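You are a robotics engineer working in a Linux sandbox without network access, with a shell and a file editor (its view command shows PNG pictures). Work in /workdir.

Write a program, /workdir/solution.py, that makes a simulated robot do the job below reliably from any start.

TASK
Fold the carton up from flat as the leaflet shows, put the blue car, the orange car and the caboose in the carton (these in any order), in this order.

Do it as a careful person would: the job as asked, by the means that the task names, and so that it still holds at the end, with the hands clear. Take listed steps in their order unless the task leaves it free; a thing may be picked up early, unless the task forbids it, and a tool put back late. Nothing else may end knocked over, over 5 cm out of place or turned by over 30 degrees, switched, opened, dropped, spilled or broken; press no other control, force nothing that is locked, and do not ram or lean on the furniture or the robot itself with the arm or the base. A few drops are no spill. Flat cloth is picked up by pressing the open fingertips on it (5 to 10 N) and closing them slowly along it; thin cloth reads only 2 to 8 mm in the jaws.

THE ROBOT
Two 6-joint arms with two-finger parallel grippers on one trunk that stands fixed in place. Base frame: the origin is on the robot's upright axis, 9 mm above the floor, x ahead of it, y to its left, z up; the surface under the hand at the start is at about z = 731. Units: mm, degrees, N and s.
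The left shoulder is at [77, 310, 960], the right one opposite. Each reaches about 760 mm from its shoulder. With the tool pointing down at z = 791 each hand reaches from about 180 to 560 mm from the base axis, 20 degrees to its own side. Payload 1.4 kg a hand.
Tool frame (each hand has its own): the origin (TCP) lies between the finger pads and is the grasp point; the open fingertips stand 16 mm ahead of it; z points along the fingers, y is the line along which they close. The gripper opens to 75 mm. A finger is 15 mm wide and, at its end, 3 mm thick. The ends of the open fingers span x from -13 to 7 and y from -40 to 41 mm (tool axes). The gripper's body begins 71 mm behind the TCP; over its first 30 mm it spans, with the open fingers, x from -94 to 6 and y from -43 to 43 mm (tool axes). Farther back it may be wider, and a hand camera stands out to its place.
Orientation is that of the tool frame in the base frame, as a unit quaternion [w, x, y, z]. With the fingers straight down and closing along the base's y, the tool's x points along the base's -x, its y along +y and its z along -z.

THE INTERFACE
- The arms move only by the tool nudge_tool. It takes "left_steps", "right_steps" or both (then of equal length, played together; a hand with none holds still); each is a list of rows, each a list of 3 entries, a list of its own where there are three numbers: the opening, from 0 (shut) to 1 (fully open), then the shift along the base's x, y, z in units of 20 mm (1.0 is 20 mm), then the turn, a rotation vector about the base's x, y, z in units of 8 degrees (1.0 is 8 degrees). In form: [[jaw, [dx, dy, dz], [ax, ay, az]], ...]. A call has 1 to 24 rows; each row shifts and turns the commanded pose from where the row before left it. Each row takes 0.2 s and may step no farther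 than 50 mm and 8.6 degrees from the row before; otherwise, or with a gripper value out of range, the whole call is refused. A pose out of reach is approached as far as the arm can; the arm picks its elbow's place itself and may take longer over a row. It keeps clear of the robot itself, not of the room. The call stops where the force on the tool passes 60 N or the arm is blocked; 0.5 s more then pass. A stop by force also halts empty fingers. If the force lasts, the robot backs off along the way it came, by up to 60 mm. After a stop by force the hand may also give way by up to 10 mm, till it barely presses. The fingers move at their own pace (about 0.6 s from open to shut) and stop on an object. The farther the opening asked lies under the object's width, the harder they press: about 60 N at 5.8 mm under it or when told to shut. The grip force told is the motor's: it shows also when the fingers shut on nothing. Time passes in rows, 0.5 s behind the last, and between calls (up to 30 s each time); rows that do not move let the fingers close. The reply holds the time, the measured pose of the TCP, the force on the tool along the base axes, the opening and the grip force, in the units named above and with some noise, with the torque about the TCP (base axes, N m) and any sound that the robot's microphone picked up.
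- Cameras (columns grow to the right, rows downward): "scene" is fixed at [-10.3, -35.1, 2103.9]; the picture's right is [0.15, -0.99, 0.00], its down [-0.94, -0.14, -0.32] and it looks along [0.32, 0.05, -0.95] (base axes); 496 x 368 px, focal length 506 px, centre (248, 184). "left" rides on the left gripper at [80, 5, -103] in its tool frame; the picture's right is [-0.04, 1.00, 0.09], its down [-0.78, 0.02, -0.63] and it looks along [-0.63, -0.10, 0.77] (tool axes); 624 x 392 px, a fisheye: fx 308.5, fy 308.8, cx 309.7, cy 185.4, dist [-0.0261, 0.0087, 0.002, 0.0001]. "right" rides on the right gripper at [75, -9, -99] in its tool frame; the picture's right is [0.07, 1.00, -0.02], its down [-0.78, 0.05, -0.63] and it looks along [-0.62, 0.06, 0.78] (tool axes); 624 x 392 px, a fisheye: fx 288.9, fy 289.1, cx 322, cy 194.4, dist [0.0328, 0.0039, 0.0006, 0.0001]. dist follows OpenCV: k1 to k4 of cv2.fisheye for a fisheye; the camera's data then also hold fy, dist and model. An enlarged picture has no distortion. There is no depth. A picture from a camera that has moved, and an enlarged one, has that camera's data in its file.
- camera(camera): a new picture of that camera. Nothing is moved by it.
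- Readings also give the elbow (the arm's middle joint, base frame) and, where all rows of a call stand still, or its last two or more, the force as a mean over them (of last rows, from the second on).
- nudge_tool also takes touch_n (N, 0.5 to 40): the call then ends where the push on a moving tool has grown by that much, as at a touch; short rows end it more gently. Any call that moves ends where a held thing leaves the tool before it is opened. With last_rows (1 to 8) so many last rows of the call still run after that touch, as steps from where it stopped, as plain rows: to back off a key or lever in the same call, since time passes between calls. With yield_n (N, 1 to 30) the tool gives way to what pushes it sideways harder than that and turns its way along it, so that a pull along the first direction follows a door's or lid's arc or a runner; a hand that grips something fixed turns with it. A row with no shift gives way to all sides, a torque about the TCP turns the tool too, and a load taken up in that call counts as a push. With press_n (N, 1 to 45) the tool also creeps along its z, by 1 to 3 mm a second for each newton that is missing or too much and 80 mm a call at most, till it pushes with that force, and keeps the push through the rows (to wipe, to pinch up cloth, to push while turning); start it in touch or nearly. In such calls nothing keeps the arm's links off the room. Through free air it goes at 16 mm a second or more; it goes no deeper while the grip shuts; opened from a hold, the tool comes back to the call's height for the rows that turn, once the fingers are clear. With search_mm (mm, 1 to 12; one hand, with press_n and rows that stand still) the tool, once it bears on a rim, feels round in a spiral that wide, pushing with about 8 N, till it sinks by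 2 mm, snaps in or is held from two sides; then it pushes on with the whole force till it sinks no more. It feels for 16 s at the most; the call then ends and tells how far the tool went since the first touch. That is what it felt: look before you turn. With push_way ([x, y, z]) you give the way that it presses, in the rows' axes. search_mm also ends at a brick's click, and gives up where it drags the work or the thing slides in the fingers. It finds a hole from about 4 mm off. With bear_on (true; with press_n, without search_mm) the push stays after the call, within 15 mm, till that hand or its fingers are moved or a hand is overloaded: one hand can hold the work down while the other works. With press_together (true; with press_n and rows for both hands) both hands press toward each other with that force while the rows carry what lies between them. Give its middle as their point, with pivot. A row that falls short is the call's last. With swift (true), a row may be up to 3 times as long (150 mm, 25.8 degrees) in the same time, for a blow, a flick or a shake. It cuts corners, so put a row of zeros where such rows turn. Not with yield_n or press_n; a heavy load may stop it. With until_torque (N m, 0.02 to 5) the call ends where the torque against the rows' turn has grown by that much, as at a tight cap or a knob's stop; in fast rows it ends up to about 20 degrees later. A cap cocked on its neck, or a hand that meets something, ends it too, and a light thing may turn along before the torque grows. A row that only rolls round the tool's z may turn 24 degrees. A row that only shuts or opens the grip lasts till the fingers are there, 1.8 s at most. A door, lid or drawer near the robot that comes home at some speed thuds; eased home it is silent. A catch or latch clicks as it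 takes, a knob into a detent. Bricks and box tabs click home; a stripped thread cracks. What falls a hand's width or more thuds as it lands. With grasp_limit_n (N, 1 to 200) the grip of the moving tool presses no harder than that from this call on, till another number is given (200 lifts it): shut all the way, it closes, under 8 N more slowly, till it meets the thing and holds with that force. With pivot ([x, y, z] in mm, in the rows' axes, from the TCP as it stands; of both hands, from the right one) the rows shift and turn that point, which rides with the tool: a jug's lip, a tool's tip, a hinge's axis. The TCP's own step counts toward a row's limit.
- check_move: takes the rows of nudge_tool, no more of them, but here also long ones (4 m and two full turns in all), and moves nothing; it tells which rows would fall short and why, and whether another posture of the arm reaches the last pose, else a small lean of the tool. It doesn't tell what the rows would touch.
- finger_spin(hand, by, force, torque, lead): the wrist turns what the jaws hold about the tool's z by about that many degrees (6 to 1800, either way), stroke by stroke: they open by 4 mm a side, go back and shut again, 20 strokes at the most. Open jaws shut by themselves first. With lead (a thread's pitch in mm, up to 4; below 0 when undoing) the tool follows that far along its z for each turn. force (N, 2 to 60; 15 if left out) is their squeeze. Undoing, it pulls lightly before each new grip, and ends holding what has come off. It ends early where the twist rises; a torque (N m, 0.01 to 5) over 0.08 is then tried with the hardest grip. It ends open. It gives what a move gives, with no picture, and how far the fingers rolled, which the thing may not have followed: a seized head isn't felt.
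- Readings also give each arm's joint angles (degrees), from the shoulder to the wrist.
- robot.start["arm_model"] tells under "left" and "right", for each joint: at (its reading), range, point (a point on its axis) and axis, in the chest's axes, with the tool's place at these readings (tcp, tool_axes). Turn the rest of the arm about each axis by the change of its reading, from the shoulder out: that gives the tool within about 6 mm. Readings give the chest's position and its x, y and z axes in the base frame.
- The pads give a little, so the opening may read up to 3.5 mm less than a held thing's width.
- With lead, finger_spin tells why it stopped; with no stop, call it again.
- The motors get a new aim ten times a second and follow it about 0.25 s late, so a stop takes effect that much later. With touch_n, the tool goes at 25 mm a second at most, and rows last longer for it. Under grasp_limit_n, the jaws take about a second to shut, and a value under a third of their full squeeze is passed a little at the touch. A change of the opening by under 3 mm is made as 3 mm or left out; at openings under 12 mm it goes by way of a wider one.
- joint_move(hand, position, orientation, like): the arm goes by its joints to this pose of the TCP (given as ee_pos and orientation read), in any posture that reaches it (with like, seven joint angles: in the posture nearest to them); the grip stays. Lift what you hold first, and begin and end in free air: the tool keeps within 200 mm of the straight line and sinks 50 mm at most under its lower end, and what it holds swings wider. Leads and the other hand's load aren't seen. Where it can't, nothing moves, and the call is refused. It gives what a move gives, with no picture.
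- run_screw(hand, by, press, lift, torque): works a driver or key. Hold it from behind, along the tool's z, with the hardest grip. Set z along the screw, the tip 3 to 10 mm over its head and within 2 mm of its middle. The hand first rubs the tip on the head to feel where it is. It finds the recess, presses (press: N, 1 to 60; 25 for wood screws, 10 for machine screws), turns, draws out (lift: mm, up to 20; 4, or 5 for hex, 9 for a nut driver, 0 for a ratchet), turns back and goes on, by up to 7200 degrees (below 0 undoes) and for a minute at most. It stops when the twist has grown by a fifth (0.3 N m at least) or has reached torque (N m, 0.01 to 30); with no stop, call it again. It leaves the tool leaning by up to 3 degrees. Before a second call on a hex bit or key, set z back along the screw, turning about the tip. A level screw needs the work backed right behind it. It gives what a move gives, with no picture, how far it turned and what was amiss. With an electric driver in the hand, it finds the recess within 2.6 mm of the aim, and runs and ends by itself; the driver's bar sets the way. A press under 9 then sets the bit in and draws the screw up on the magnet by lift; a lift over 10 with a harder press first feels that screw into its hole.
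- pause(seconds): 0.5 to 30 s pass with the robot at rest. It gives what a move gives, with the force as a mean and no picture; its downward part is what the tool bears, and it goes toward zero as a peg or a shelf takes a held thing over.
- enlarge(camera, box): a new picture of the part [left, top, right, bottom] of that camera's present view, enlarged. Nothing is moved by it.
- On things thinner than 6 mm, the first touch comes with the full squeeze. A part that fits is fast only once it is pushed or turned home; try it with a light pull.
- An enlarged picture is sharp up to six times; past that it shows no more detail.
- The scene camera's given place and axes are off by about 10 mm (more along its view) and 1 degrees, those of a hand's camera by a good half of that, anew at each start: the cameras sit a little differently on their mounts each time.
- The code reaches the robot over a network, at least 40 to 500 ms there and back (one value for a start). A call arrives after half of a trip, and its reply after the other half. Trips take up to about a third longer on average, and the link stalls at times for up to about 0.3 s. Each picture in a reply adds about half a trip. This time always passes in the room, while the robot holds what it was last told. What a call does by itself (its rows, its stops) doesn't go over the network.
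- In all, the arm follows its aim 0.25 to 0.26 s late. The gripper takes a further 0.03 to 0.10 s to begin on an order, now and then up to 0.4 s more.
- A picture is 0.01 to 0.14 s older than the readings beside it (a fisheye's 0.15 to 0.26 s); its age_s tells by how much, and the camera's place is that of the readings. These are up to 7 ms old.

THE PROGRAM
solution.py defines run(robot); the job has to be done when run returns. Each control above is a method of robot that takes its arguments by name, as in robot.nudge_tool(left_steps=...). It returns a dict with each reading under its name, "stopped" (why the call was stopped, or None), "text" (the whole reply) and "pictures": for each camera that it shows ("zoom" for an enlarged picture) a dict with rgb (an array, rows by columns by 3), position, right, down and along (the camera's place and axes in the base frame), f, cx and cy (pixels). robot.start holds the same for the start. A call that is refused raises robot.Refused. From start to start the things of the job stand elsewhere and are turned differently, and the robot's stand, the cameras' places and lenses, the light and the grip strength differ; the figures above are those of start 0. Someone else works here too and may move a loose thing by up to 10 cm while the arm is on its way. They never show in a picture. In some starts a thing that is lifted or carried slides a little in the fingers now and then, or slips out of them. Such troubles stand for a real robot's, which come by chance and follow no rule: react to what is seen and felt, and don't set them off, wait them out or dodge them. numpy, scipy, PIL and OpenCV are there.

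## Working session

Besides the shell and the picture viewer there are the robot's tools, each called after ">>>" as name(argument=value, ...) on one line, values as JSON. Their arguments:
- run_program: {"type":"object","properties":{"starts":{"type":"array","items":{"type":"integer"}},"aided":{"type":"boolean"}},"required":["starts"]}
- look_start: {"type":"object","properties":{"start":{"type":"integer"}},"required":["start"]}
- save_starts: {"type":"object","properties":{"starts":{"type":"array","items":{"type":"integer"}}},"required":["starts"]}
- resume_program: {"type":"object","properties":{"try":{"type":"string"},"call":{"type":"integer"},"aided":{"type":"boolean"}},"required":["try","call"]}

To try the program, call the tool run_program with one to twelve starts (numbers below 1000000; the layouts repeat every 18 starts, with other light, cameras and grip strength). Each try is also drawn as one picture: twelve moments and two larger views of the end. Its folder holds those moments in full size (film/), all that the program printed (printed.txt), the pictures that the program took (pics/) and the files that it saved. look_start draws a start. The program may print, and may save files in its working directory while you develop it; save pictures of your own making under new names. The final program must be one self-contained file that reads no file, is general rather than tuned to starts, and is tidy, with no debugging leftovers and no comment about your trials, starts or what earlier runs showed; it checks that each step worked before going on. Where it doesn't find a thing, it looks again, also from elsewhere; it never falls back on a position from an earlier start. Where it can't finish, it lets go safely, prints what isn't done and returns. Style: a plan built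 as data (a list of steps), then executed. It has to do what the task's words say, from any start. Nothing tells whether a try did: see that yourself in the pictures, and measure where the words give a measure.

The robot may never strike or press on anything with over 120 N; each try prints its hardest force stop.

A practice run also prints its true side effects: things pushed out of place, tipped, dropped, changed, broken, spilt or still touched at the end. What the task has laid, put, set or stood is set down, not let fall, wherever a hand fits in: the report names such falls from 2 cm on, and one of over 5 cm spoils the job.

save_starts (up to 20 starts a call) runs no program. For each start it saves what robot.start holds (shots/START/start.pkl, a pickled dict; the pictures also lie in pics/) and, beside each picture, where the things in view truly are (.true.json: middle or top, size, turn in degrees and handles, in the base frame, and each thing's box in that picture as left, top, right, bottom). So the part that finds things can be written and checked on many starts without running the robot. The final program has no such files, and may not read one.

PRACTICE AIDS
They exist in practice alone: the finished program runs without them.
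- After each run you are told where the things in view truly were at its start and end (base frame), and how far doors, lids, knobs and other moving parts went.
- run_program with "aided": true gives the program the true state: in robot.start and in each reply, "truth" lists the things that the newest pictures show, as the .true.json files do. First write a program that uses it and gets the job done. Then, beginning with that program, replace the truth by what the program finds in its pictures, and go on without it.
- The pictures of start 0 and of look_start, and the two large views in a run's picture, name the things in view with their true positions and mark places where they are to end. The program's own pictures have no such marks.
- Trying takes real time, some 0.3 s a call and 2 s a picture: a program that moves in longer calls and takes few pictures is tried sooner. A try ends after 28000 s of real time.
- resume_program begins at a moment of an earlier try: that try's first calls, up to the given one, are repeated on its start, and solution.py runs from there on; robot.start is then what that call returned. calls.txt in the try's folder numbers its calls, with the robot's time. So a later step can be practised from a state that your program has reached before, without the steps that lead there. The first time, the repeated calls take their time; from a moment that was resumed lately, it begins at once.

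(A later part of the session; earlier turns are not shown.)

```bash
cd /workdir && cat src/45_tracking.py src/47_cars.py src/50_space.py
```

```text
# ---------------------------------------------------------------- following the carton in pictures

FLAT_BOUNDS = np.array([(flat_corners(panel).min(0), flat_corners(panel).max(0)) for panel in PANELS])[:, :, None, :2]
ROLLED_IN = np.array([panel.kind in ("floor", "ear", "inner") for panel in PANELS])[RIMS.panel]
ROLLED = 160.0
FOLD_RANGES = {"wall": range(0, 97, 3), "ear": range(-12, 112, 4), "outer": range(0, 94, 6), "inner": range(0, 181, 6)}


def panel_poses(folds):
    return np.array([panel_pose(panel, folds) for panel in PANELS])


def folded(rims, poses):
    """The places, directions and face normals of rim points on the folded carton."""
    rotations, shifts = poses[rims.panel, :3, :3], poses[rims.panel, :3, 3]
    points, tangents = (np.einsum("nij,nj->ni", rotations, vectors) for vectors in (rims.point, rims.tangent))
    return points + shifts, tangents, rotations[..., 2] * rims.face[:, None]


def first_card(eye, targets, poses, own):
    """How far along each line from the eye to a target (which is at 1) it meets a panel other than its own."""
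    eyes, ends = ((points - poses[:, None, :3, 3]) @ poses[:, :3, :3] for points in (eye, targets))
    shares = (CARD / 2 - eyes[..., 2]) / (ends[..., 2] - eyes[..., 2] + 1e-9)
    spots = (eyes + shares[..., None] * (ends - eyes))[..., :2]
    hits = ((spots > FLAT_BOUNDS[:, 0] - 1) & (spots < FLAT_BOUNDS[:, 1] + 1)).all(-1) & (shares > 0)
    hits[own, np.arange(len(own))] = False
    return np.where(hits, shares, np.inf).min(0)


def showing_rims(eye, folds):
    """The rim points that an eye in the carton's frame sees as an edge from card to something darker."""
    poses = panel_poses(folds)
    points, tangents, normals = folded(RIMS, poses)
    sight = unit(eye - points)
    aside = np.cross(tangents, sight)
    turned = (sight * normals).sum(1) > 0.12
    flutes = (RIMS.kind > CREASE) & ((sight * np.cross(tangents, normals)).sum(1) > 0.35)
    slot = RIMS.kind == SLOT
    likely = (turned | flutes & ~slot & (points[:, 2] > 15)) & (norm(aside) > 0.4)
    for inner in INNERS:
        if folds[inner] > ROLLED:
            likely &= ~(ROLLED_IN & (RIMS.point[:, 1] * inner.y > 0))
    rims, places, aside = RIMS[likely], points[likely], unit(aside[likely])
    in_view = first_card(eye, places - aside + 4 * sight[likely], poses, rims.panel) > 1
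    card_left, card_right = (np.isfinite(first_card(eye, places + k * aside, poses, rims.panel)) for k in (-5, 5))
    showing = in_view & (turned[likely] | card_left) & ((flutes | slot)[likely] | ~card_right)
    return rims[showing], places[showing], tangents[likely][showing]


class Edges:
    """A picture's edges from card to something darker, sorted by the way they face."""

    def __init__(self, view):
        self.view, self.image = view, view.whiteness()
        slopes = [cv2.Sobel(blurred(self.image, 0.7), -1, *order) / -8 for order in ((1, 0), (0, 1))]
        crests = cv2.Canny(*[np.int16(1000 * slope) for slope in slopes], 45, 90, L2gradient=True) > 0
        heading = np.arctan2(slopes[1], slopes[0])
        self.distances = np.array([
            cv2.distanceTransform(np.uint8(~(crests & (np.cos(heading - k * np.pi / 4) > 0.78))), cv2.DIST_L2, 3)
            for k in range(8)])
        self.open = view.open()

    def nearness(self, points, normals, sigma):
        """1 where a point falls on an edge that faces its way, 0 far from one, NaN where it is hidden."""
        row, column = self.view.cells(points)
        heading = np.round(np.arctan2(normals[..., 1], normals[..., 0]) * 4 / np.pi).astype(int) % 8
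        return np.where(self.open[row, column], np.exp(-(self.distances[heading, row, column] / sigma)**2 / 2), np.nan)

    def expected(self, carton, folds):
        """The rims that should show, their places in the carton's frame, and the way they face in the picture."""
        rims, points, tangents = showing_rims(within(carton, self.view.pose[:3, 3]), folds)
        return rims, points, edge_frames(self.view, points, tangents, np.linalg.inv(carton) @ self.view.pose)[2]

    def tally(self, carton, folds, sigma):
        """For each panel, how much edge is found and how much should show; rims that overlap count once."""
        rims, points, normals = self.expected(carton, folds)
        fits = self.nearness(carry(carton, points), normals, sigma)
        seen = np.isfinite(fits)
        pixels = self.view.project(carry(carton, points[seen]))
        weights = 1 / np.exp(-cdist(pixels, pixels, "sqeuclidean") / 18).sum(1)
        return np.array([np.bincount(rims.panel[seen], amounts, len(PANELS)) for amounts in (weights * fits[seen], weights)])

    def search(self, carton, folds, span, swing, step):
        """The best place of the carton within span mm and swing degrees, and the evidence for it."""
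        _, points, normals = self.expected(carton, folds)
        offsets, thin = np.arange(-span, span + 1, step), 1 + step // 4
        shifts, found = vec(*product(offsets, offsets, [0])), []
        for yaw in np.arange(-swing, swing + 0.1, step / 2):
            places = carry(carton, points[::thin] @ turn(Z, yaw).T + shifts[:, None])
            scores = thin * np.nansum(self.nearness(places, normals[::thin], 1.5 + step / 2) - 0.4, -1) - norm(shifts) / 20
            found.append((scores.max(), *shifts[scores.argmax()], yaw))
        score, *place = max(found)
        return score, carton @ level_pose(*place)


class Match:
    """Lays the folded carton on a set of pictures; each hand may be a little off where it is thought to be."""

    def __init__(self, views, carton, folds):
        for view in views:
            view.take_white(carry(carton, vec(*product(range(-70, 71, 10), range(-90, 91, 10), [CARD]))))
        self.pictures = list(map(Edges, views))
        self.carton, self.folds = carton, dict(folds)
        self.tools = [view.hand.true_pose(view.joints) for view in views]
        self.mounts = [np.linalg.inv(tool) @ view.hand.camera_pose(view) for tool, view in zip(self.tools, views)]
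        self.set_slips(np.zeros((len(views), 6)))

    def set_slips(self, slips):
        self.slips = slips
        for picture, tool, mount, slip in zip(self.pictures, self.tools, self.mounts, slips):
            picture.view.pose = nudged(tool, slip) @ mount

    def tally(self, folds, sigma, panels=PANELS):
        amounts = sum(picture.tally(self.carton, folds, sigma) for picture in self.pictures)
        return amounts[:, list(map(PANELS.index, panels))].sum(1)

    def share(self, panels=PANELS):
        """The share of the edges that should show and do."""
        found, due = self.tally(self.folds, 2, panels)
        return found / max(due, 12)

    def evidence(self):
        found, due = self.tally(self.folds, 2)
        return found - due / 2

    def place(self, wide):
        self.set_slips(0 * self.slips)
        if wide:
            self.carton = max((picture.search(self.carton, self.folds, 128, 40, 8) for picture in self.pictures), key=first_of)[1]
        places = [picture.search(self.carton, self.folds, 21, 6, 3)[1] for picture in self.pictures]
        self.carton = nudged(places[0], np.mean([change_between(places[0], place) for place in places], 0))
        self.set_slips(np.array([change_between(tool, self.carton @ np.linalg.inv(place) @ tool)
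                                 for tool, place in zip(self.tools, places)]))

    def scan(self, panels):
        """Tries all angles of these creases, coarsely and then finely."""
        expected = vec(*[self.folds[panel] for panel in panels])

        def ranked(choices, sigma):
            def score(angles):
                found, due = self.tally({**self.folds, **dict(zip(panels, angles))}, sigma)
                return found - due / 2 - min(norm(angles - expected) / 8, 8 if expected[-1] > ROLLED else 2)
            return sorted(choices, key=score, reverse=True)

        choices = vec(*product(*[FOLD_RANGES[panel.kind] for panel in panels]))
        if len(panels) > 1 and self.share(panels) > 0.8:
            choices = choices[norm(choices - expected) < 25]
        coarse = ranked(choices, 5)[:2]
        steps = vec(*product((0, -2, 2, -4, 4), repeat=len(panels)))
        self.folds.update(zip(panels, ranked(np.vstack([angles + steps for angles in [expected, *coarse]]), 2.5)[0]))

    def refine(self, reaches, leeway):
        """Fits the carton's place and folds (known to about leeway mm and degrees) and the hands' slips to the edges."""
        start, angles = self.carton, vec(*self.folds.values())
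        spread = np.r_[leeway, leeway, leeway / 3, [leeway] * len(angles), np.tile((4, 4, 3, 0.7, 0.7, 0.7), len(self.pictures))]
        values = np.r_[np.zeros(3 + len(angles)), self.slips.ravel()]

        def adopt(trial):
            self.carton = start @ level_pose(*trial[:2], 0, trial[2])
            self.folds = dict(zip(self.folds, angles + trial[3:3 + len(angles)]))
            self.set_slips(trial[3 + len(angles):].reshape(-1, 6))
            return self.carton @ panel_poses(self.folds)

        def misses(trial):
            poses = adopt(trial)
            return np.concatenate([((view.project(folded(rims, poses)[0]) - found) * normals).sum(1)
                                   for view, rims, found, normals in pairs])

        for reach in reaches:
            pairs, poses = [], adopt(values)
            for picture in self.pictures:
                view, rims = picture.view, picture.expected(self.carton, self.folds)[0]
                found, normals, good = snap_to_edges(view, picture.image, *folded(rims, poses)[:2], view.pose, reach)
                pairs.append((view, rims[good], found[good], normals[good]))
            values = robust_fit(misses, values, spread, max(0.7, reach / 3))
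        adopt(values)

    def measure(self, wide):
        self.place(wide)
        self.refine((8, 4), 5)
        for _ in range(3):
            before = dict(self.folds)
            for panels in [[panel] for panel in WALLS + EARS] + list(map(side_flap, OUTERS)):
                self.scan(panels)
            self.refine((6, 3, 2), 10)
            if max(abs(self.folds[panel] - before[panel]) for panel in before) < 8:
                break


# ---------------------------------------------------------------- the cars

# The overall size, the lengths of roof and body, the height of the eaves, and the width of the walkway on the roof.
Model = namedtuple("Model", "size roof body eaves walkway")
MODELS = {
    "blue car": Model(vec(152, 36, 46), 143, 143, 43, 6),
    "orange car": Model(vec(152, 36, 48), 143, 143, 45, 6),
    "caboose": Model(vec(137, 36, 50), 131, 108, 38, 0),
}
UNDERFRAME = 11.0
# A level box round a car, x along its length; roll is 0 on its wheels and 90 or -90 on its side.
Car = namedtuple("Car", "pose size roll", defaults=[0])


def beside(car, points):
    """How far points lie outside a car, as seen from above."""
    return box_distance(within(car.pose, points)[..., :2], -car.size[:2] / 2, car.size[:2] / 2)


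def ramp(values, none, full):
    return np.clip((values - none) / (full - none), 0, 1)


def car_paints(view, name):
    """How well each pixel suits the car's own colour, and how well its grey roof: from -1 to 1."""
    red, green, blue = np.moveaxis(np.log(blurred(view.rgb, 0.8) + 6) - view.tint - view.white, -1, 0)
    redder, bluer = red - green, blue - green
    colour = {
        "blue car": ramp(bluer, 0.15, 0.3) * ramp(redder, -0.05, -0.2),
        "orange car": ramp(redder, 0.28, 0.4) * ramp(bluer, -0.6, -0.78),
        "caboose": ramp(redder, 0.4, 0.6) * ramp(redder + bluer, 0.1, 0.3)}[name]
    neutral = ramp(np.hypot(redder - 0.02, bluer + 0.05), 0.17, 0.09)
    grey = neutral * ramp(green, -0.3, -0.5) * ramp(green, -2.1, -1.7)
    foreign = (1 - colour) * (1 - neutral)
    return np.array([colour - 0.7 * foreign - 0.2 * neutral, 0.8 * grey - foreign - 0.2]) * view.open()


def car_skin(model):
    """Points on a car's roof, sides and ends, their normals times their weights, and which of them are grey."""
    half, skin = model.size[1] / 2 - 0.7, []
    heights, across = np.linspace(UNDERFRAME + 2.5, model.eaves - 2.5, 5), np.linspace(2.5 - half, half - 2.5, 7)
    for x, y in product(np.linspace(3 - model.roof / 2, model.roof / 2 - 3, 20), across):
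        walkway = abs(y) < model.walkway / 2
        skin.append((x, y, model.eaves + (half - abs(y)) / 6, 0, 0, 3 if walkway else 1, not walkway))
    for sign, z in product((1, -1), heights):
        skin += [(x, sign * half, z, 0, sign, 0, 0) for x in np.linspace(3 - model.body / 2, model.body / 2 - 3, 20)]
        skin += [(sign * model.body / 2, y, z, sign, 0, 0, 0) for y in across]
    skin = np.array(skin, float)
    return skin[:, :3] - model.size * Z / 2, skin[:, 3:6], skin[:, 6].astype(int)


class CarSearch:
    """Looks for one car in a set of pictures. A guess is x, y and the foot's height on the board, yaw, roll and scale."""

    def __init__(self, name, views, board):
        self.model, self.views, self.board = MODELS[name], views, board
        self.paints = [car_paints(view, name) for view in views]
        self.skin = car_skin(self.model)

    def boxes(self, guesses):
        sizes = np.where(guesses[:, 4:5] == 0, self.model.size, self.model.size[[0, 2, 1]]) * guesses[:, 5:]
        return self.board @ pose_of(guesses[:, :3] + sizes * Z / 2, axis_turns(2, np.radians(guesses[:, 3]))), sizes

    def scores(self, guesses, thin=1):
        """For each guess, the evidence from the coloured faces and that from the roof."""
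        points, normals, grey = (values[::thin] for values in self.skin)
        poses = self.boxes(guesses)[0]
        turns = (poses[:, :3, :3] @ axis_turns(0, np.radians(guesses[:, 4]))).transpose(0, 2, 1)
        scales = guesses[:, None, 5:]
        points, normals, total = scales * points @ turns + poses[:, None, :3, 3], scales**2 * normals @ turns, 0
        for view, paints in zip(self.views, self.paints):
            sight = view.pose[:3, 3] - points
            weights = np.maximum((sight * normals).sum(-1), 0) * view.focal[0] / (sight**2).sum(-1)
            total += weights * paints[(grey, *view.cells(points))]
        return total[:, grey == 0].sum(1), total[:, grey == 1].sum(1)

    def best_near(self, guess, *steps, thin=1):
        guesses = guess + vec(*product(*steps))
        guesses = np.clip(guesses, (-1e4, -1e4, -BOARD_THICKNESS, -1e4, -90, 0.9), (1e4, 1e4, CARD, 1e4, 90, 1.1))
        colour, roof = self.scores(guesses, thin)
        total = colour + roof
        return total.max(), guesses[total.argmax()]

    def hot_spots(self):
        """The places on and around the board over which the pictures show most of the car's colour."""
        places = np.stack(np.meshgrid(np.arange(-230, 291, 5), np.arange(-560, 561, 5), [30]), -1)[:, :, 0]
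        heat = sum(np.maximum(paints[0], 0)[view.cells(carry(self.board, places))] for view, paints in zip(self.views, self.paints))
        heat = blurred(heat, 4)
        least = max(heat.max() / 4, 0.02)
        for _ in range(4):
            if heat.max() > least:
                spot = places.reshape(-1, 3)[heat.argmax()]
                heat[norm(places - spot) < 80] = 0
                yield spot[:2]

    def find(self):
        coarse, fine, found = range(-48, 49, 8), vec(0, -1, 1, -2, 2), []
        for spot, roll in product(self.hot_spots(), (0, 90, -90)):
            _, guess = self.best_near(vec(*spot, -3, 0, roll, 1), coarse, coarse, [0], range(0, 180, 10), [0], [0], thin=4)
            for step in (3, 1.5, 0.8):
                score, guess = self.best_near(guess, step * fine, step * fine, step * fine[:3], step * fine, [0],
                                              [0] if self.model.walkway else step * fine[:3] / 60)
            found.append((score - 8 * (roll != 0), guess))
        for score, guess in sorted(found, key=first_of, reverse=True):
            (colour,), _ = self.scores(guess[None])
            self.last = score, colour
            if score > 30 and colour > 6:
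                (pose,), (size,) = self.boxes(guess[None])
                return Car(pose, size, guess[4])
        return None


# ---------------------------------------------------------------- room to move

BEAM = vec(-200, -440, 0), vec(165, 440, 861)
TRUNK = vec(-200, -190, 0), vec(70, 190, 2000)
FINGER_COUNT = 2 * len(FINGER_BALLS)
HAND_COUNT = FINGER_COUNT + len(HAND_BALLS)
HEADROOM = 65.0


class Space:
    """What is known of the things on the table, and how much room they leave the arms."""

    def __init__(self, carton, board):
        self.carton, self.board = carton, board
        self.folds = {panel: 0.0 for panel in WALLS + EARS + OUTERS + INNERS}
        self.cars = {}

    def standing(self, without=()):
        """Points on the rims of the panels that have left the mat."""
        points = rim_points([panel for panel in self.folds if panel not in without], self.folds)
        return carry(self.carton, points[points[:, 2] > 20])

    def margins(self, hand, ways, card=()):
        """The mm left before a joint's end, the robot's body, the room, each car and the card, at each waypoint."""
        jaws = [w.jaw for w in ways]
        gaps = []
        for posture in hand.postures(ways)[1:]:
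            centres, radii = arm_balls(posture, jaws, hand.side)
            gaps.append(np.degrees(np.minimum(posture - JOINT_LOW, JOINT_HIGH - posture)) * (3, 3, 1, 3, 3, 3))
            gaps += [box_distance(centres, *box) - radii for box in (BEAM, TRUNK)]
        for side in (1, -1):
            gaps.append((norm(centres - SHOULDER * (1, side, 1)) - radii - 75)[:, :HAND_COUNT + 2])
        gaps = [gap - hand.wariness for gap in gaps]
        x, y, z = np.moveaxis(within(self.board, centres), -1, 0)
        leaflet = np.maximum(np.maximum((178 - x) * cos(30) + z * sin(30), z - 285), np.abs(y) - 270)
        gaps += [leaflet - radii, 545 - np.abs(y) - radii, (z - radii - 5)[:, FINGER_COUNT:]]
        for car in self.cars.values():
            gaps.append(box_distance(within(car.pose, centres), -car.size / 2, car.size / 2) - radii)
        if len(card):
            nearest = cdist(centres[:, :HAND_COUNT].reshape(-1, 3), card).min(1)
            gaps.append(nearest.reshape(len(ways), -1) - radii[:HAND_COUNT])
        return np.array([gap.min(1) for gap in gaps])

    def rank(self, options, card=(), enough=15.0):
        """The options that have room, best first: their cost grows as the room gets tight."""
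        ranked = []
        for hand in {option.hand for option in options}:
            own = [option for option in options if option.hand is hand]
            margins = self.margins(hand, [w for option in own for w in option.ways], card).min(0)
            least = np.minimum.reduceat(margins, np.cumsum([0] + [len(option.ways) for option in own[:-1]]))
            ranked += [option._replace(cost=option.cost + 40 * max(0, 1 - room / enough)**2)
                       for option, room in zip(own, least) if room > 0]
        return sorted(ranked, key=lambda option: option.cost)

    def raised(self, hand, low):
        """Waypoints at travelling height over the given one, drawn aside as far as the reach needs; best first."""
        top = max([self.board[2, 3] + 60, *self.standing()[:, 2]])
        rise = max(0.0, top + HEADROOM - low.pose[2, 3])
        inward = unit((SHOULDER * (1, hand.side, 1) - low.pose[:3, 3]) * (1, 1, 0))
        options = []
        for pull, away, tip in product((0, 20, -20, 45, -45, 80, 120), (0, 50), (0, 10, 20, 35)):
            shift = rise * Z + pull * inward + away * hand.side * Y
            pose = nudged(low.pose, np.r_[shift, tip * np.cross(Z, inward)])
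            options.append(Option(abs(pull) / 2 + away / 6 + tip, hand, [Way(pose, low.jaw)]))
        return [option.ways[0] for option in self.rank(options)]


# One way of doing a thing: what speaks against it, who does it, its waypoints, and what else was chosen.
Option = namedtuple("Option", "cost hand ways choice", defaults=[None])


def cost_of(option):
    return option.cost


def best(options):
    if not options:
        raise NoRoom("the hands have no room for it")
    return min(options, key=cost_of)


def swept(hand, ways):
    """Balls that fill the arm at these waypoints, where it is commanded to be and where it is."""
    centres, radii = arm_balls(np.vstack(hand.postures(ways)[1:]), [w.jaw for w in ways] * 2, hand.side)
    return centres.reshape(2, -1, 3), np.tile(radii + hand.wariness / 2, len(ways))


def ball_gaps(first, second):
    """The room to spare between each ball of one arm and the other arm."""
    return np.min([(cdist(a, b) - second[1]).min(1) for a, b in zip(first[0], second[0])], 0) - first[1] - 12


def gap_between(first, second):
    return ball_gaps(first, second).min()


def joint_path(hand, first, last):
    """Waypoints along the straight line between two postures."""
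    ends = hand.solve([first, last])[0]
    count = int(np.degrees(np.abs(ends[1] - ends[0]).max()) / 12) + 2
    return [Way(hand.true_pose(joints), last.jaw) for joints in np.linspace(*ends, count)[1:-1]] + [last]


def line_path(first, last):
    count = int(norm(last.pose[:3, 3] - first.pose[:3, 3]) / 35) + 2
    return [Way(pose, last.jaw) for pose in poses_between(first.pose, last.pose, count)[1:]]


class Mover:
    """Takes the hands from place to place through free air."""

    def __init__(self, rig, space):
        self.rig, self.space = rig, space

    def route(self, hand, goal, other=None):
        """A free way to the goal, past the other hand if that is to stay; None if there is none."""
        space, ends = self.space, [hand.here, goal]
        card, balls = space.standing(), other and swept(other, [other.here])
        tightest = np.minimum(2, space.margins(hand, ends).min(1) - 2)
        closest = other and min(0, gap_between(swept(hand, ends), balls) - 2)

        def free(path, high):
            if (space.margins(hand, path).min(1) < tightest).any() or len(card) and space.margins(hand, high, card)[-1].min() < -3:
                return False
            return not other or gap_between(swept(hand, path), balls) > closest and self.rig.allows(hand, path)

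        direct = line_path(hand.here, goal)
        if len(direct) < 3 and norm(change_between(hand.pose, goal.pose)[3:]) < 45 and free(direct, direct):
            return direct
        detours = [[]] + [[Way(pose_of(vec(x, hand.side * y, 960), downward()), goal.jaw)]
                          for y, x in product((120, 220, 320), (360, 300))]
        starts, stops = (space.raised(hand, end) or [end] for end in ends)
        for stride, detour in product((1, 7), detours):
            for start, stop in product(starts[::stride][:2], stops[::stride][:2]):
                corners = [start, *detour, stop]
                across = [w for pair in zip(corners, corners[1:]) for w in joint_path(hand, *pair)]
                path = line_path(hand.here, start) + across + line_path(stop, goal)
                if free(path, across):
                    return path
        return None

    def withdraw(self, hand, balls=None):
        """Takes the hand back to its own side, clear of the given balls; tells whether there was a way."""
        rests = [Option(abs(y - 340) / 10 + abs(x - 290) / 10, hand, [Way(pose_of(vec(x, hand.side * y, 950), downward()), hand.jaw)])
                 for x, y in product((230, 290, 340), range(180, 501, 40))]
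        clear = [rest for rest in self.space.rank(rests) if balls is None or gap_between(swept(hand, rest.ways), balls) > 10]
        for rest in clear[::3]:
            if path := self.route(hand, rest.ways[0], self.rig.other(hand)):
                self.rig.move(hand, *path)
                return True
        return False

    def travel(self, hand, ways, other_stays=False):
        """Goes to the first waypoint, with the other hand clear of the way there and of those that follow."""
        other = self.rig.other(hand)
        for _ in range(4):
            clear = other_stays or gap_between(swept(hand, ways), swept(other, [other.here])) > 5
            if clear and (path := self.route(hand, ways[0], other)):
                return self.rig.move(hand, *path)
            needed = swept(hand, ways + (self.route(hand, ways[0]) or []))
            if not (not other_stays and self.withdraw(other, needed) or self.withdraw(hand)):
                break
        raise Trouble("no free way for the %s hand" % hand.name)
```

```bash
cd /workdir && cat src/60_eyes.py; cat dev/dbg.py; cat dev/t1.py
```

```text
# ---------------------------------------------------------------- looking

TABLE_MIDDLE = level_pose(400, 50, 750, 0)
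FINGERTIPS = vec((6.8, 39.8, 15.7), (6.8, -39.8, 15.7))
# A camera's pose in the frame of the flat blank, as fitted to one of its pictures.
Sighting = namedtuple("Sighting", "view pose covariance")


def sight_blank(view, guess, span, yaws):
    image = 0.4 * (blurred(view.paleness(), 0.7) - greenness(view))
    carton, _ = match_outline([view], [image], guess, blank_shape(), span, yaws, 5)
    reaches = (4, 3, 2) if view.bulge is None else (14, 10, 6, 3, 2)
    pose, covariance, share = fit_camera(view, BLANK_RIMS.point, BLANK_RIMS.tangent, np.linalg.inv(carton) @ view.pose, reaches)
    return Sighting(view, pose, covariance) if share > (0.5 if view.bulge is None else 0.75) else None


class Eyes:
    """Finds the things, and learns from the flat blank how far each arm's readings are off."""

    def __init__(self, rig, space, mover):
        self.rig, self.space, self.mover = rig, space, mover
        self.random = np.random.default_rng(0)
        self.lenses = {hand: rig.hand_view(hand) for hand in rig.hands}
        self.scene = rig.scene_view()
        self.views = []
        self.folds_seen = dict(space.folds)
        self.in_doubt = False

    def viewpoints(self, hand, targets, distances=(220, 340), aside=-np.inf):
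        """Poses, at least so far to the hand's own side, from which its camera sees much of the target points."""
        lens, options = self.lenses[hand], []
        for _ in range(500 if aside < 0 else 2500):
            yaw, ahead, left, distance, right, up = self.random.uniform(
                (-100, -25, -25, distances[0], -0.6, -0.1), (100, 35, 25, distances[1], 0.6, 0.5))
            pose = pose_of(np.zeros(3), downward(yaw, ahead, left))
            pose[:3, 3] = targets.mean(0) - carry(pose @ lens.mount, distance * unit(vec(right, -up, 1)))
            camera = pose @ lens.mount
            if pose[2, 3] < self.space.board[2, 3] + 70 or hand.side * (pose[1, 3] - targets[:, 1].mean()) < aside:
                continue
            lines = np.linspace(targets, camera[:3, 3], 8)
            free = (box_distance(lines, *BEAM) > -10).all(0)
            share = (lens.shows(lens.project(targets, camera)) & free).mean()
            steepness = unit(camera[:3, 3] - targets.mean(0))[2]
            options.append(Option(100 * (1 - share) + 60 * (1 - steepness), hand, [Way(pose, FULL_JAW)], share))
        return self.space.rank(options, self.space.standing(), enough=50)

    def go_to_first(self, options):
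        """Takes a hand to the first of these viewpoints to which there is a way."""
        for option in options[:4]:
            try:
                return self.mover.travel(option.hand, option.ways)
            except Trouble:
                continue

    def look_from(self, option):
        self.go_to_first([option])
        self.rig.move(option.hand, *[option.hand.goal] * 2)
        return self.rig.hand_view(option.hand)

    def find_board(self, views):
        plain = carry(self.space.carton, np.array(list(product(range(-100, 101, 20), range(-140, 141, 20), [CARD]))))
        for view in views:
            view.take_white(plain)
        mat, images = vec((1, 1), (-1, 1), (-1, -1), (1, -1)) * (BOARD_HALF - 5), list(map(greenness, views))
        rough, _ = match_outline(views, images, self.space.carton, mat, 110, np.arange(-30, 31, 1.5), 5)
        self.space.board, _ = match_outline(views, images, rough, mat, 30, np.arange(-2, 2.1, 0.4), 2.5)

    def calibrate(self, sightings):
        """Fits the blank's place and both arms' errors to the sightings of each hand."""
        tips = {}
        for hand, own in sightings.items():
            if len(own) > 1:
                views = [sighting.view for sighting in own]
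                tips[hand] = find_fingertips(views, views[0].project(FINGERTIPS, views[0].mount))

        def misses(values):
            to_blank, result = np.linalg.inv(level_pose(*values[:4])), []
            for hand, errors in zip(self.rig.hands, np.split(values[4:], 2)):
                result.append((errors - Hand.USUAL_ERRORS) / Hand.ERROR_SPREAD)
                for view, pose, covariance in sightings[hand]:
                    spread = np.linalg.cholesky(covariance + np.diag([0.6] * 3 + [0.15] * 3)**2)
                    result.append(np.linalg.solve(spread, change_between(pose, to_blank @ hand.camera_pose(view, errors))))
                if tips.get(hand) is not None:
                    seen = view.project(FINGERTIPS, nudged(view.mount, errors[Hand.MOUNT]))
                    result.append(2 * (seen - tips[hand]).ravel())
            return np.concatenate(result)

        place = np.r_[self.space.carton[:3, 3], yaw_of(self.space.carton)]
        values = least_squares(misses, np.r_[place, self.rig.left.errors, self.rig.right.errors]).x
        self.space.carton = level_pose(*values[:4])
        self.rig.left.errors, self.rig.right.errors = np.split(values[4:], 2)

    def survey(self):
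        sightings = {hand: [] for hand in self.rig.hands}
        scene = sight_blank(self.scene, TABLE_MIDDLE, 230, np.arange(-48, 49, 3))
        for hand, view in self.lenses.items():
            sightings[hand] += filter(None, [sight_blank(view, TABLE_MIDDLE, 230, np.arange(-48, 49, 3))])

        def update():
            self.calibrate(sightings)
            every = [s for own in sightings.values() for s in own] + [scene] * (scene is not None)
            for sighting in every:
                sighting.view.pose = self.space.carton @ sighting.pose
            self.views = [sighting.view for sighting in every]
            self.find_board(self.views)

        update()
        for hand in self.rig.hands:
            options = self.viewpoints(hand, carry(self.space.carton, BLANK_RIMS.point[::5]))[:60]
            postures = hand.solve([option.ways[0] for option in options])[0]
            visited = [self.lenses[hand].joints]
            while len(sightings[hand]) < 6 and len(visited) < 10:
                novelty = cdist(postures, visited, w=(3, 3, 3, 2, 2, 0.5)).min(1)
                pick = np.argmax(60 * novelty - [option.cost for option in options])
                visited.append(postures[pick])
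                view = self.look_from(options[pick])
                sightings[hand] += filter(None, [sight_blank(view, self.space.carton, 130, np.arange(-21, 22, 3))])
        update()

    def step_back(self):
        """Each hand goes to its own side of the carton; gives what their cameras then see."""
        space, depths = self.space, []
        targets = carry(space.carton, rim_points(space.folds, space.folds)[::4])
        for hand in self.rig.hands:
            options = self.viewpoints(hand, targets, (250, 350), 120)[:120]
            poses = np.array([option.ways[0].pose for option in options])
            depth = within(space.carton, (poses @ self.lenses[hand].mount)[:, :3, 3])[:, 0]
            costs = 8 * norm(inverse(poses, hand.side) - hand.joints) + list(map(cost_of, options))
            order = np.argsort(costs - sum(np.minimum(abs(depth - other), 120) / 8 for other in depths))
            self.go_to_first([options[k] for k in order])
            depths.append(depth[order[0]])
        self.rig.move(hand, *[hand.goal] * 3)
        return list(map(self.rig.hand_view, self.rig.hands))

    def inspect(self):
        """Finds where the carton lies and how far each crease is folded."""
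        space, views = self.space, []
        for enough in (0.82, 0.7, 0.55):
            views = views[-2:] + self.step_back()
            matches = []
            for wide, folds in product((False, True), (space.folds, self.folds_seen)):
                matches.append(Match(views, space.carton, folds))
                matches[-1].measure(wide)
                match = max(matches, key=Match.evidence)
                if match.share() > (0.89 if len(matches) == 1 else 0.75):
                    break
            if match.share() > enough:
                space.carton, space.folds, self.folds_seen, self.views = match.carton, match.folds, dict(match.folds), views
                return match
        raise Trouble("the carton can't be made out")

    def apparent_carton(self, hand, held):
        """Where the carton lies for this hand, now that it is close: that takes out the errors of this posture."""
        match = Match([self.rig.hand_view(hand)], self.space.carton, self.space.folds)
        match.refine((12, 8, 4, 2), 2)
        self.in_doubt = match.share() < 0.5 and not held and not self.in_doubt
        if self.in_doubt:
            raise Trouble("the carton isn't where it was")
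        DBG2(match, hand)
        if match.share() < 0.65:
            return self.space.carton
        return hand.pose @ np.linalg.inv(nudged(hand.pose, match.slips[0])) @ match.carton

import pickle,time,zlib
np.set_printoptions(suppress=True,precision=1,linewidth=200)
class Spy:
    def __init__(s,r): s.r=r; s.start=r.start; s.Refused=r.Refused; s.T={}; s.n=0; s.note(r.start); s.seen=set(); s.pics=[]; s.t=0
    def note(s,r):
        for t in r.get('truth',[]): s.T[t['name']]=t
        s.t=r.get('time_s',0) or getattr(s,'t',0)
    def __getattr__(s,k):
        def f(**kw):
            r=getattr(s.r,k)(**kw); s.note(r); s.n+=1
            if k=='nudge_tool':
                for l in r['text'].split('\n'):
                    if not l.startswith(('time_s','stops so far','left_','right_','chest','left joints allow','right joints allow','hardest')): print('  !',s.n,l[:170])
            if k in('camera','enlarge') and 'space' in G:
                rig,space=G['rig'],G['space']
                pickle.dump(dict(n=s.n,cam=kw['camera'],pic=list(r['pictures'].values())[0],T=s.T,shift=G['shift'],hands=[(h.errors,h.reading,h.width,h.jaw) for h in rig.hands],
                    carton=space.carton,board=space.board,folds={tuple(k):v for k,v in space.folds.items()},tag=G.get('tag')),open('view_%03d.pkl'%s.n,'wb'))
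            return r
        return f
G={}
def tpose(t,top=0): return level_pose(*t['centre'][:2],t['foot_top_z'][top],t['yaw']+90)
def tfolds(T=None):
    T=T or G['spy'].T; g=lambda n:T.get('carton '+n,{}).get('now',0); S={1:'left ',-1:'right '}; F={-1:'front ',1:'back '}
    f={p:g(F[p.x]+'wall') for p in WALLS}; f.update({p:g(S[p.y]+F[p.x]+'ear') for p in EARS}); f.update({p:g(S[p.y]+'outer wall') for p in OUTERS})
    f.update({p:g(S[p.y]+'wall top')+g(S[p.y]+'inner wall') for p in INNERS}); return f
def angles():
    T=G['spy'].T; c=T.get('carton')
    now={''.join(w[0] for w in n.split()[1:]):round(t['now']) for n,t in sorted(T.items()) if n.startswith('carton') and 'now' in t}
    if c: now['c']=(*map(int,c['centre']),int(c['yaw']))
    ang=' '.join('%s=%s'%(k,v) for k,v in now.items() if v!=G.get('now',{}).get(k,0)); G['now']=now
    return ang
_P=print
def print(*a): open('log.txt','a').write(' '.join(map(str,a))+'\n')
def DBG(tag,hand,frame,inner,goal=None):
    R=frame[:3,:3].T@hand.pose[:3,:3]
    p=within(frame,carry(hand.pose,pad(R,hand.width,inner)))
    if goal is not None: p=frame[:3,:3].T@(hand.pose[:3,3]-goal.pose[:3,3])
    if 'hook' in G and tag[0]=='w': G['hook']()
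    print(G['spy'].n,tag,hand.name[0],p,'w%.0f g%.0f'%(hand.width,hand.squeeze),'F',(frame[:3,:3].T@hand.force).round().astype(int),'H%.0f'%G['rig'].other(hand).force[2],angles())
def SPLIT(w,n=0): k=G.get('split',99) if not n or G.get('split',99)==99 else n; return [(a,min(len(w),a+k)) for a in range(0,len(w),k)]
def zoom(rig,P,mm=150):
    v=G['scene']; u=v.project(P); h=mm*v.focal[0]/norm(P-v.pose[:3,3])
    rig.robot.enlarge(camera='scene',box=[max(0,u[0]-h*1.35),max(0,u[1]-h),min(496,u[0]+h*1.35),min(368,u[1]+h)])
def tcars(space):
    T=G['spy'].T; d=G['shift']
    for n in('blue car','orange car','caboose'):
        if n in T: space.cars[n]=Car(d@level_pose(*T[n]['centre'],T[n]['yaw']),vec(*T[n]['size']))
def tcarton(space):
    p=G['shift']@tpose(G['spy'].T['carton']); p[2,3]=space.carton[2,3]; space.carton=p
def save(rig,space,eyes):
    pickle.dump(dict(n=G['spy'].n,T=G['spy'].T,hands=[(h.errors,h.command,h.jaw) for h in rig.hands],carton=space.carton,board=space.board,folds={tuple(k):v for k,v in space.folds.items()},shift=G['shift']),open('state_%d.pkl'%G['spy'].n,'wb'))
def boot(robot,state=None):
    G['spy']=spy=Spy(robot); rig=Rig(spy); space=Space(TABLE_MIDDLE,TABLE_MIDDLE); mover=Mover(rig,space); eyes=Eyes(rig,space,mover); G['scene']=eyes.scene
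    if state:
        s=pickle.loads(state); spy.T={**s['T'],**spy.T}; spy.n+=s['n']; space.carton,space.board,G['shift']=s['carton'],s['board'],s['shift']; space.folds={Panel(*k):v for k,v in s['folds'].items()}
        eyes.folds_seen=dict(space.folds)
        for h,v in zip(rig.hands,s['hands']): h.errors,h.command,h.jaw=v
    else:
        eyes.survey(); d=change_between(tpose(spy.T['carton']),space.carton); G['shift']=space.carton@np.linalg.inv(tpose(spy.T['carton']))
        print('carton',d,'board',change_between(tpose(spy.T['stock box kit board'],1),space.board)-d)
    G['rig'],G['space']=rig,space
    tcars(space); save(rig,space,eyes)
    return rig,space,mover,eyes,Folder(rig,space,mover,eyes)
def hzoom(rig,eyes,hand,P,h=60):
    v=eyes.lenses[hand]; u=v.project(P,hand.pose@nudged(v.mount,hand.errors[Hand.MOUNT])); u=np.clip(u,h,v.size-h)
    rig.robot.enlarge(camera=hand.name,box=[u[0]-h,u[1]-h,u[0]+h,u[1]+h])
def I(v): return ' '.join('%d'%round(x) for x in v)
def ttrue():
    p=G['shift']@tpose(G['spy'].T['carton']); p[2,3]=G['space'].carton[2,3]; return p
def DBG2(m,hand):
    tip=hand.pose[:3,3]; print(G['spy'].n,'hover %s sh%.2f'%(hand.name[0],m.share()),within(m.carton,tip+m.slips[0][:3])-within(G['space'].carton,tip),m.slips[0][3:])
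def fold_all(f,space,look):
    m=f.moves
    for items,plan,act,least,split,extra in((WALLS,m.wall_raisings,f.raise_wall,50,16,3),(EARS,m.ear_sweeps,f.tuck_ear,72,12,3),(OUTERS,m.side_sweeps,f.raise_side,17,7,1),(INNERS,m.rolls,f.roll_side,170,8,0)):
        G['split']=split
        for k in range(len(items)+extra+1):
            todo=[p for p in items if space.folds[p]<least and not(p.kind=='outer' and space.folds[side_flap(p)[1]]>=20)]
            if not todo: break
            if k-(len(items)-len(todo))>extra: return
            e,p=min((m.effort(plan,p),p) for p in todo); print('==',*p,'%.0f'%e)
            try:
                if e>EASY and (h:=m.better_place(plan,p,e)):
                    f.shift_carton(h); print('MOVED',space.carton[:2,3].round(),round(yaw_of(space.carton)),'%.0f'%h.cost); look()
                act(p)
            except NoRoom: print('NOROOM'); return
            except Trouble as e: print('TROUBLE',e)
            look()
        else: return
    return True
def run(robot):
    rig,space,mover,eyes,f=boot(robot,globals().get("STATE"))
    def look():
        G['tag']='look'
        eyes.step_back(); tcarton(space); space.folds.update(tfolds()); tcars(space); save(rig,space,eyes); G['tag']=None
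        print(G['spy'].n,'t%.0f'%G['spy'].t,'LOOK',[round(v) for v in space.folds.values()],angles())
    fold_all(f,space,look)
```

```bash
cd /workdir && sed -n 1,250p src/70_folding.py
```

```text
# ---------------------------------------------------------------- folding

HOLD_FORCE = 40.0
CARD_GRIP = 30.0
FLAT, LIFTED = 7.0, 18.0
PINCH_SPAN = 68.0
EASY = 26.0


def pad(rotation, jaw, inner):
    """The lowest point of the pad that lies towards (inner = 1) or away from (-1) the frame's +x."""
    return TIP + vec(-5.5 * np.tanh(8 * rotation[2, 0]), inner * np.sign(rotation[0, 1]) * jaw / 2, 0)


def across_crease(yaw, lean, tilt=0.0):
    """Jaws closing along the frame's x, leaning along the crease, the hand tilted inwards over it."""
    return turn(Y, tilt) @ turn(X, lean) @ downward(yaw)


def ray(angle):
    """Along a panel that has been folded this far, in the frame that faces it."""
    return vec(-cos(angle), 0, sin(angle))


def flap_edge(y, upright, roll):
    """The side flap's free edge, with the outer wall so far up and the inner wall so far rolled."""
    return (vec(-SIDE_HINGE, y, CARD / 2) + WALL_HEIGHT * ray(upright) + (INNER_HINGE - TOP_HINGE) * ray(upright + roll / 2)
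            + (SIDE_EDGE - INNER_HINGE) * ray(upright + roll) - CARD / 2 * ray(upright + roll + 90))


def on_flap(frame, y, rotation, shape, jaw, inner, depth):
    """A fingertip pushing the side flap on, so far below the flap's edge."""
    heading, steepest = sum(shape), np.degrees(np.arctan2(-rotation[2, 2], rotation[0, 2]))
    push = np.interp(heading, (0, 40, 90, 160, 225, 245), (0.5, 1.5, 2.2, 3.2, 3.2, 0))
    force = push * ray(np.interp(heading, (0, 90, 160, 225, 270), (90, 180, 230, 285, 360)))
    force -= np.interp(heading, (20, 60), (1.5, 0)) * ray(shape[0] + shape[1] / 2)
    at = pad(rotation, jaw + np.interp(heading, (90, 180), (10, 0)) * (inner > 0), inner)
    return way(frame, flap_edge(y, *shape) - depth * ray(max(heading, steepest)), rotation, jaw, at, force)


def on_wall(frame, y, rotation, angle, effort):
    """The outer pad carrying a wall round its crease; at first it lifts the edge by friction."""
    steepest = np.degrees(np.arctan2(-rotation[2, 2], rotation[0, 2]))
    jaw, depth = np.interp(angle, (30, 90), (FULL_JAW, 34)), np.interp(angle, (35, 75), (11, 14))
    point = vec(-WALL_HINGE - CARD / 2 * sin(angle), y, CARD / 2) + WALL_HEIGHT * ray(angle) - depth * ray(max(angle, steepest))
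    bend = np.interp(angle, (20, 45, 90, 150), (0, 3.5, 6.5, 9))
    force = bend * ray(angle + 90) - np.interp(angle, (20, 60), (5, 1)) * ray(angle)
    return way(frame, point, rotation, jaw, pad(rotation, jaw, -1), effort * force)


def splinted(frame, y, yaw, lean, upright, heading, jaw, push):
    """The jaws round the side flap down to just past its top crease, so that only this crease can bend."""
    rotation = across_crease(yaw, lean, heading - 90)
    point = vec(-SIDE_HINGE, y, CARD / 2) + (WALL_HEIGHT - 5) * ray(upright)
    return way(frame, point, rotation, jaw, pad(rotation, 0, 1), push * ray(upright + 90))


def run_up(frame, first, gap):
    """Comes down outside an edge, so as to meet it from the side."""
    outside = shifted(first, -gap * frame[:3, 0])
    return [shifted(outside, 35 * Z - 8 * frame[:3, 0]), outside]


def awkwardness(carton):
    """Grows as the carton lies farther from square in front of the robot."""
    return abs(carton[0, 3] - 395) / 8 + abs(carton[1, 3]) / 16 + abs(yaw_of(carton)) / 3


class Moves:
    """Works out the ways in which the hands could bend each crease, best first."""

    def __init__(self, rig, space):
        self.rig, self.space = rig, space

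    def stances(self, places, tilts):
        """Hands, places along a crease and turns of the tool to choose from."""
        return product(self.rig.hands, places, (90, -90), range(-40, 41, 10), tilts)

    def pinches(self, wall):
        """The open fingers stand astride a flat wall, from its edge to past its crease, and tilt."""
        space, options = self.space, []
        frame = space.carton @ facing(wall)
        for hand, y, yaw, lean, angle in self.stances(range(-90, 91, 30), (32, 36)):
            rotation = across_crease(yaw, lean, -2.5 if space.folds[wall] < FLAT else 0.5)
            pin, point = pad(rotation, FULL_JAW, 1), vec(PINCH_SPAN - WALL_EDGE, y, CARD)
            landed = way(frame, point, rotation, FULL_JAW, pin)
            tilted = way(frame, point, turn(Y, angle) @ rotation, FULL_JAW, pin, -HOLD_FORCE * Z)
            rim = BOARD_HALF[0] - abs(within(space.board, carry(frame, vec(-WALL_EDGE, y, 0)))[0])
            cost = abs(lean) / 2 + abs(y) / 15 + np.interp(rim, (-25, -8, 8, 18), (15, 60, 60, 0)) + 36 - angle
            options.append(Option(cost, hand, [shifted(landed, 30 * Z), landed, tilted], angle))
        return [best(space.rank(options, space.standing(with_ears(wall))))]

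    def wall_sweeps(self, wall):
        """A pad takes the lifted edge and sweeps the wall far past upright, since it springs back."""
        space, options = self.space, []
        frame, start = space.carton @ facing(wall), max(14, space.folds[wall] - 12)
        stages = [(angle, 1) for angle in np.r_[start, np.linspace(start, 152, 13), 152]] + [(125, 0), (95, 0), (60, 0)]
        for hand, y, yaw, lean, tilt in self.stances((-90, -60, -30, 0, 30, 60, 90), (-20, -10, 0)):
            ways = [on_wall(frame, y, across_crease(yaw, lean, np.interp(angle, (40, 90), (tilt, tilt / 2))), angle, effort)
                    for angle, effort in stages]
            ways = run_up(frame, ways[0], 12) + ways + [shifted(ways[-1], 35 * Z)]
            options.append(Option(abs(lean) / 2 + (tilt + 20) / 2 + abs(y) / 20, hand, ways))
        moving = [rim_points(with_ears(wall), {**space.folds, wall: angle}) for angle in range(105, 151, 15)]
        return self.with_pin(space.rank(options, space.standing(with_ears(wall))), moving)

    def wall_raisings(self, wall):
        sweep = self.wall_sweeps(wall)
        return sweep if self.space.folds[wall] >= LIFTED else [max(*self.pinches(wall), sweep[0], key=cost_of)]

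    def ear_sweeps(self, ear, farthest=158):
        """The shut fingers sweep an ear in and on, so that it springs back to nearly square."""
        space, wall, options = self.space, Panel("wall", ear.x, 0), []
        start, leaning, touch = space.folds[ear], min(space.folds[wall], 70), vec(ear.x * 118, ear.y * 153, CARD / 2)
        angles = np.r_[max(start - 25, -3), np.linspace(start, farthest, 11), 115, 80, 50]
        stages = [{ear: angle, wall: np.interp(angle, (100, farthest), (leaning, 54))} for angle in angles]
        plates = [space.carton @ panel_pose(ear, folds) for folds in stages]
        pushes = [0] + [crease_torque(angle, start, 56) / 46 + 0.5 for angle in angles[1:-3]] + [0] * 3
        ridges = np.vstack([along(tip, root, 2) for tip, root in FINGER_RIDGES])
        ridges = np.vstack([ridges, ridges * (1, -1, 1)]) - TIP
        for yaw, ahead, left in product(range(-120, 121, 30), (-20, -10, 0, 12, 24, 36), (-24, -12, 0, 12, 24)):
            rotation = space.carton[:3, :3] @ downward(yaw, ahead, left)
            ways, overhang = [], []
            for plate, push in zip(plates, pushes):
                local = plate[:3, :3].T @ rotation
                finger = ridges @ local.T
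                lead = finger[finger[:, 0] * ear.x < 20, 2].max()
                ways.append(way(plate, touch - (lead + CARD / 2) * Z, local, 0, force=push * Z))
                overhang.append(lead)
            ways[0] = shifted(ways[0], 18 * cos(angles[0]) * ear.x * space.carton[:3, 0])
            lifts = [max(0, 9 - within(space.carton, carry(w.pose, TIP))[2]) for w in ways]
            ways = [w._replace(pose=shifted(w, lift * Z).pose) for w, lift in zip(ways, lifts)]
            ways = [shifted(ways[0], 45 * Z), *ways, shifted(ways[-1], 35 * Z)]
            cost = np.hypot(ahead, left) / 3 + max(overhang[4:]) / 2 + overhang[-4]
            options += [Option(cost, hand, ways) for hand in self.rig.hands]
        moving = [rim_points([ear], folds) for folds in stages[-8:-3:2]]
        return self.with_pin(space.rank(options, space.standing([ear]), enough=8), moving)

    def side_sweeps(self, outer):
        """A pad takes the side flap's lifted edge and raises the flap as a whole.

        The jaws then break the top crease, which would otherwise stay stiff and keep the tabs
        out of their slots, and stand the outer wall upright.
        """
        space, flap, options = self.space, side_flap(outer), []
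        frame = space.carton @ facing(outer)
        for hand, y, yaw, lean, tilt in self.stances((-10, 0, 10), (-30, -20)):
            rotation = across_crease(yaw, lean, tilt)
            ways = [on_flap(frame, y, rotation, shape, jaw, -1, depth) for *shape, jaw, depth in (
                *[(7, 4, 75, 15)] * 2, (14, 12, 75, 15), (22, 20, 75, 15), (30, 28, 70, 15), (42, 28, 60, 15),
                (55, 22, 48, 15), (62, 16, 40, 15), (64, 10, 40, 38), (66, 4, 40, 62))]
            ways += [splinted(frame, y, yaw, lean, *stage) for stage in (
                (76, 70, 14, 1), *[(70, 70, 0, 0)] * 5, (58, 80, 0, -4), (45, 90, 0, -7), (30, 100, 0, -7),
                *[(15, 106, 0, -8)] * 2, (45, 100, 0, 0), (75, 98, 0, 3), (91, 96, 0, 4),
                (70, 85, 0, 1), (48, 78, 0, 0), (48, 78, 30, 0))]
            ways = run_up(frame, ways[0], 16) + ways + [shifted(ways[-1], -80 * ways[-1].pose[:3, 2])]
            options.append(Option(abs(lean) + (tilt + 30) + abs(y) / 6, hand, ways))
        moving = [rim_points(flap, dict(zip(flap, (92, 5))))]
        return self.team(space.rank(options, space.standing(whole_side(outer))), lambda hand: self.clamps(hand, WALLS, moving))

    def rolls(self, inner):
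        """One finger rolls the inner wall over and down, and the other backs the outer wall.

        The ear of a wall that leans out would prop the inner wall up, so the other hand holds
        one wall upright till the inner wall lies over its ear, and then the other wall.
        """
        space, flap, options = self.space, side_flap(inner), []
        frame, crease = space.carton @ facing(inner), vec(-SIDE_HINGE, 0, CARD / 2)
        for hand, y, yaw, lean, tilt in self.stances((-25, 0, 25), (-20, -10)):
            rotation = across_crease(yaw, lean, tilt)
            over = [way(frame, crease + y * Y + 52 * ray(angle) + 4.5 * ray(angle - 90), rotation, 14,
                        pad(rotation, 14, 1), push * ray(angle + 90)) for angle, push in ((18, 0), (28, 4), (38, 5), (50, 4))]
            outside = shifted(over[0], -75 * frame[:3, 0] + 10 * Z)
            over = [shifted(outside, 45 * Z), outside, *over]
            over += [on_flap(frame, y, rotation, shape, jaw, 1, depth) for *shape, jaw, depth in (
                (62, 46, 14, 58), (76, 51, 14, 44), (90, 55, 14, 33), (90, 57, 40, 33), (90, 59, 62, 33), (90, 63, 62, 33))]
            down = []
            for roll in np.linspace(70, 145, 8):
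                reach, slant = np.interp(roll, (70, 145), (26, 44)), np.interp(roll, (120, 145), (tilt, -8))
                jaw = (10 + reach * sin(roll)) / cos(slant) + np.interp(roll, (70, 95), (16, 2))
                down.append(on_flap(frame, y, across_crease(yaw, lean, slant), (90, roll), jaw, 1, 58 - reach))
            for jaw, slant, z in ((35, 0, 23), (34, 5, 13), (30, 5, 13), (24, 3, 14), (18, 1, 15), (13, 1, 16), (7, 1, 16)):
                rotation, behind = across_crease(yaw, lean, slant), SIDE_HINGE + 0.5 + 45 * sin(slant)
                down += [way(frame, vec(-behind, y, z), rotation, jaw, pad(rotation, jaw, -1))] * 3
            options.append(Option(abs(lean) / 2 + (tilt + 20) / 2 + abs(y) / 5, hand, over + down, len(over)))
        moving = [rim_points(flap, dict(zip(flap, (95, roll)))) for roll in range(40, 160, 20)]
        ranked = space.rank(options, space.standing(whole_side(inner)), enough=8)
        if min(space.folds[wall] for wall in WALLS) < 80:
            return self.team(ranked, *[lambda hand, wall=wall: self.clamps(hand, [wall], moving) for wall in WALLS])
        if space.folds[flap[0]] < 20:
            return self.team(ranked, lambda hand: self.clamps(hand, WALLS, moving))
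        return self.with_pin(ranked, moving)

    def in_the_way(self, moving, without=()):
        return np.vstack([self.space.standing(without)] + [carry(self.space.carton, points) for points in moving])

    def pins(self, hand, moving):
        """The shut fingers press the floor down, clear of the card that is to move."""
        options = []
        for x, y, yaw, ahead, left in product(
                (-40, -15, 15, 40), (-25, 0, 25, 50, 75), (-60, -30, 0, 30, 60), (-10, 0, 12, 24, 36), (0, 12, 24, 36)):
            rotation = downward(yaw, ahead, -hand.side * left)
            pressed = way(self.space.carton, vec(x, hand.side * y, CARD), rotation, 0, force=-HOLD_FORCE * Z)
            options.append(Option(np.hypot(ahead, left) / 2 + np.hypot(x, y) / 10 + abs(yaw) / 30, hand, [pressed]))
        return [option._replace(ways=[shifted(option.ways[0], rise * Z) for rise in (12, 0)] + option.ways)
                for option in self.space.rank(options, self.in_the_way(moving), enough=10)]

    def clamps(self, hand, walls, moving=()):
        """The fingers close round one of the walls, which sets it upright, and press the floor down at its foot."""
        ranked = []
        for wall in walls:
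            frame, start, options = self.space.carton @ facing(wall), min(self.space.folds[wall], UPRIGHT), []
            stages = [(30 * cos(start), z, 68) for z in (80, 11)]
            stages += [(36 * cos(angle), 11 + 50 * (sin(angle) - sin(start)), 5 + 56 * cos(angle))
                       for angle in np.linspace(start, 90, 4)] + [(0, 12, 5), (0, CARD, 5)]
            for y, yaw, lean in product(range(-75, 76, 15), (90, -90), range(-40, 41, 10)):
                rotation = across_crease(yaw, lean)
                ways = [way(frame, vec(-WALL_HINGE - out, y, z), rotation, jaw, pad(rotation, 0, 1)) for out, z, jaw in stages]
                options.append(Option(abs(lean) / 2 + abs(y) / 20, hand, ways + [pushing(ways[-1], TIP, -22 * Z)], wall))
            ranked += self.space.rank(options, self.in_the_way(moving, [wall] + OUTERS + INNERS), enough=10)
        return ranked

    def haul(self, place, grips):
        """The best of the grips on a wall that can take the carton to the place."""
        options = []
        for grip in grips:
            held = np.linalg.inv(self.space.carton) @ shifted(grip.ways[-3], 5 * Z).pose
            path = [Way(pose @ held, 0) for pose in poses_between(self.space.carton, place, 5)]
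            free = path[-1]._replace(jaw=grip.ways[0].jaw)
            options.append(Option(grip.cost, grip.hand, path + [free, shifted(free, 65 * Z)], grip))
        return best(self.space.rank(options))

    def places(self):
        """Places on the board to which the carton can slide past the cars, those that suit both arms first."""
        space, options = self.space, []
        rim, corners = rim_points(space.folds, space.folds), flat_corners(FLOOR)
        rim = np.vstack([rim, *product((-40, 0, 40), (-225, -200, 200, 225), [CARD])])

        def room(pose):
            return np.min([beside(car, carry(pose, rim)) for car in space.cars.values()], initial=60)

        least = min(room(space.carton) - 2, 12)
        for x, y, yaw in product(range(-60, 61, 15), range(-140, 141, 20), range(-24, 25, 6)):
            pose = level_pose(*carry(space.board, vec(x, y, 0))[:2], space.carton[2, 3], yaw)
            on_board = np.abs(within(space.board, carry(pose, corners))[:, 0]).max() < BOARD_HALF[0]
            if on_board and within(space.board, carry(pose, rim))[:, 0].max() < 180 and room(pose) > least:
                if min(map(room, poses_between(space.carton, pose, 7))) > least:
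                    options.append(Option(awkwardness(pose) + (60 - room(pose)) / 8, None, None, pose))
        return sorted(options, key=cost_of)
```

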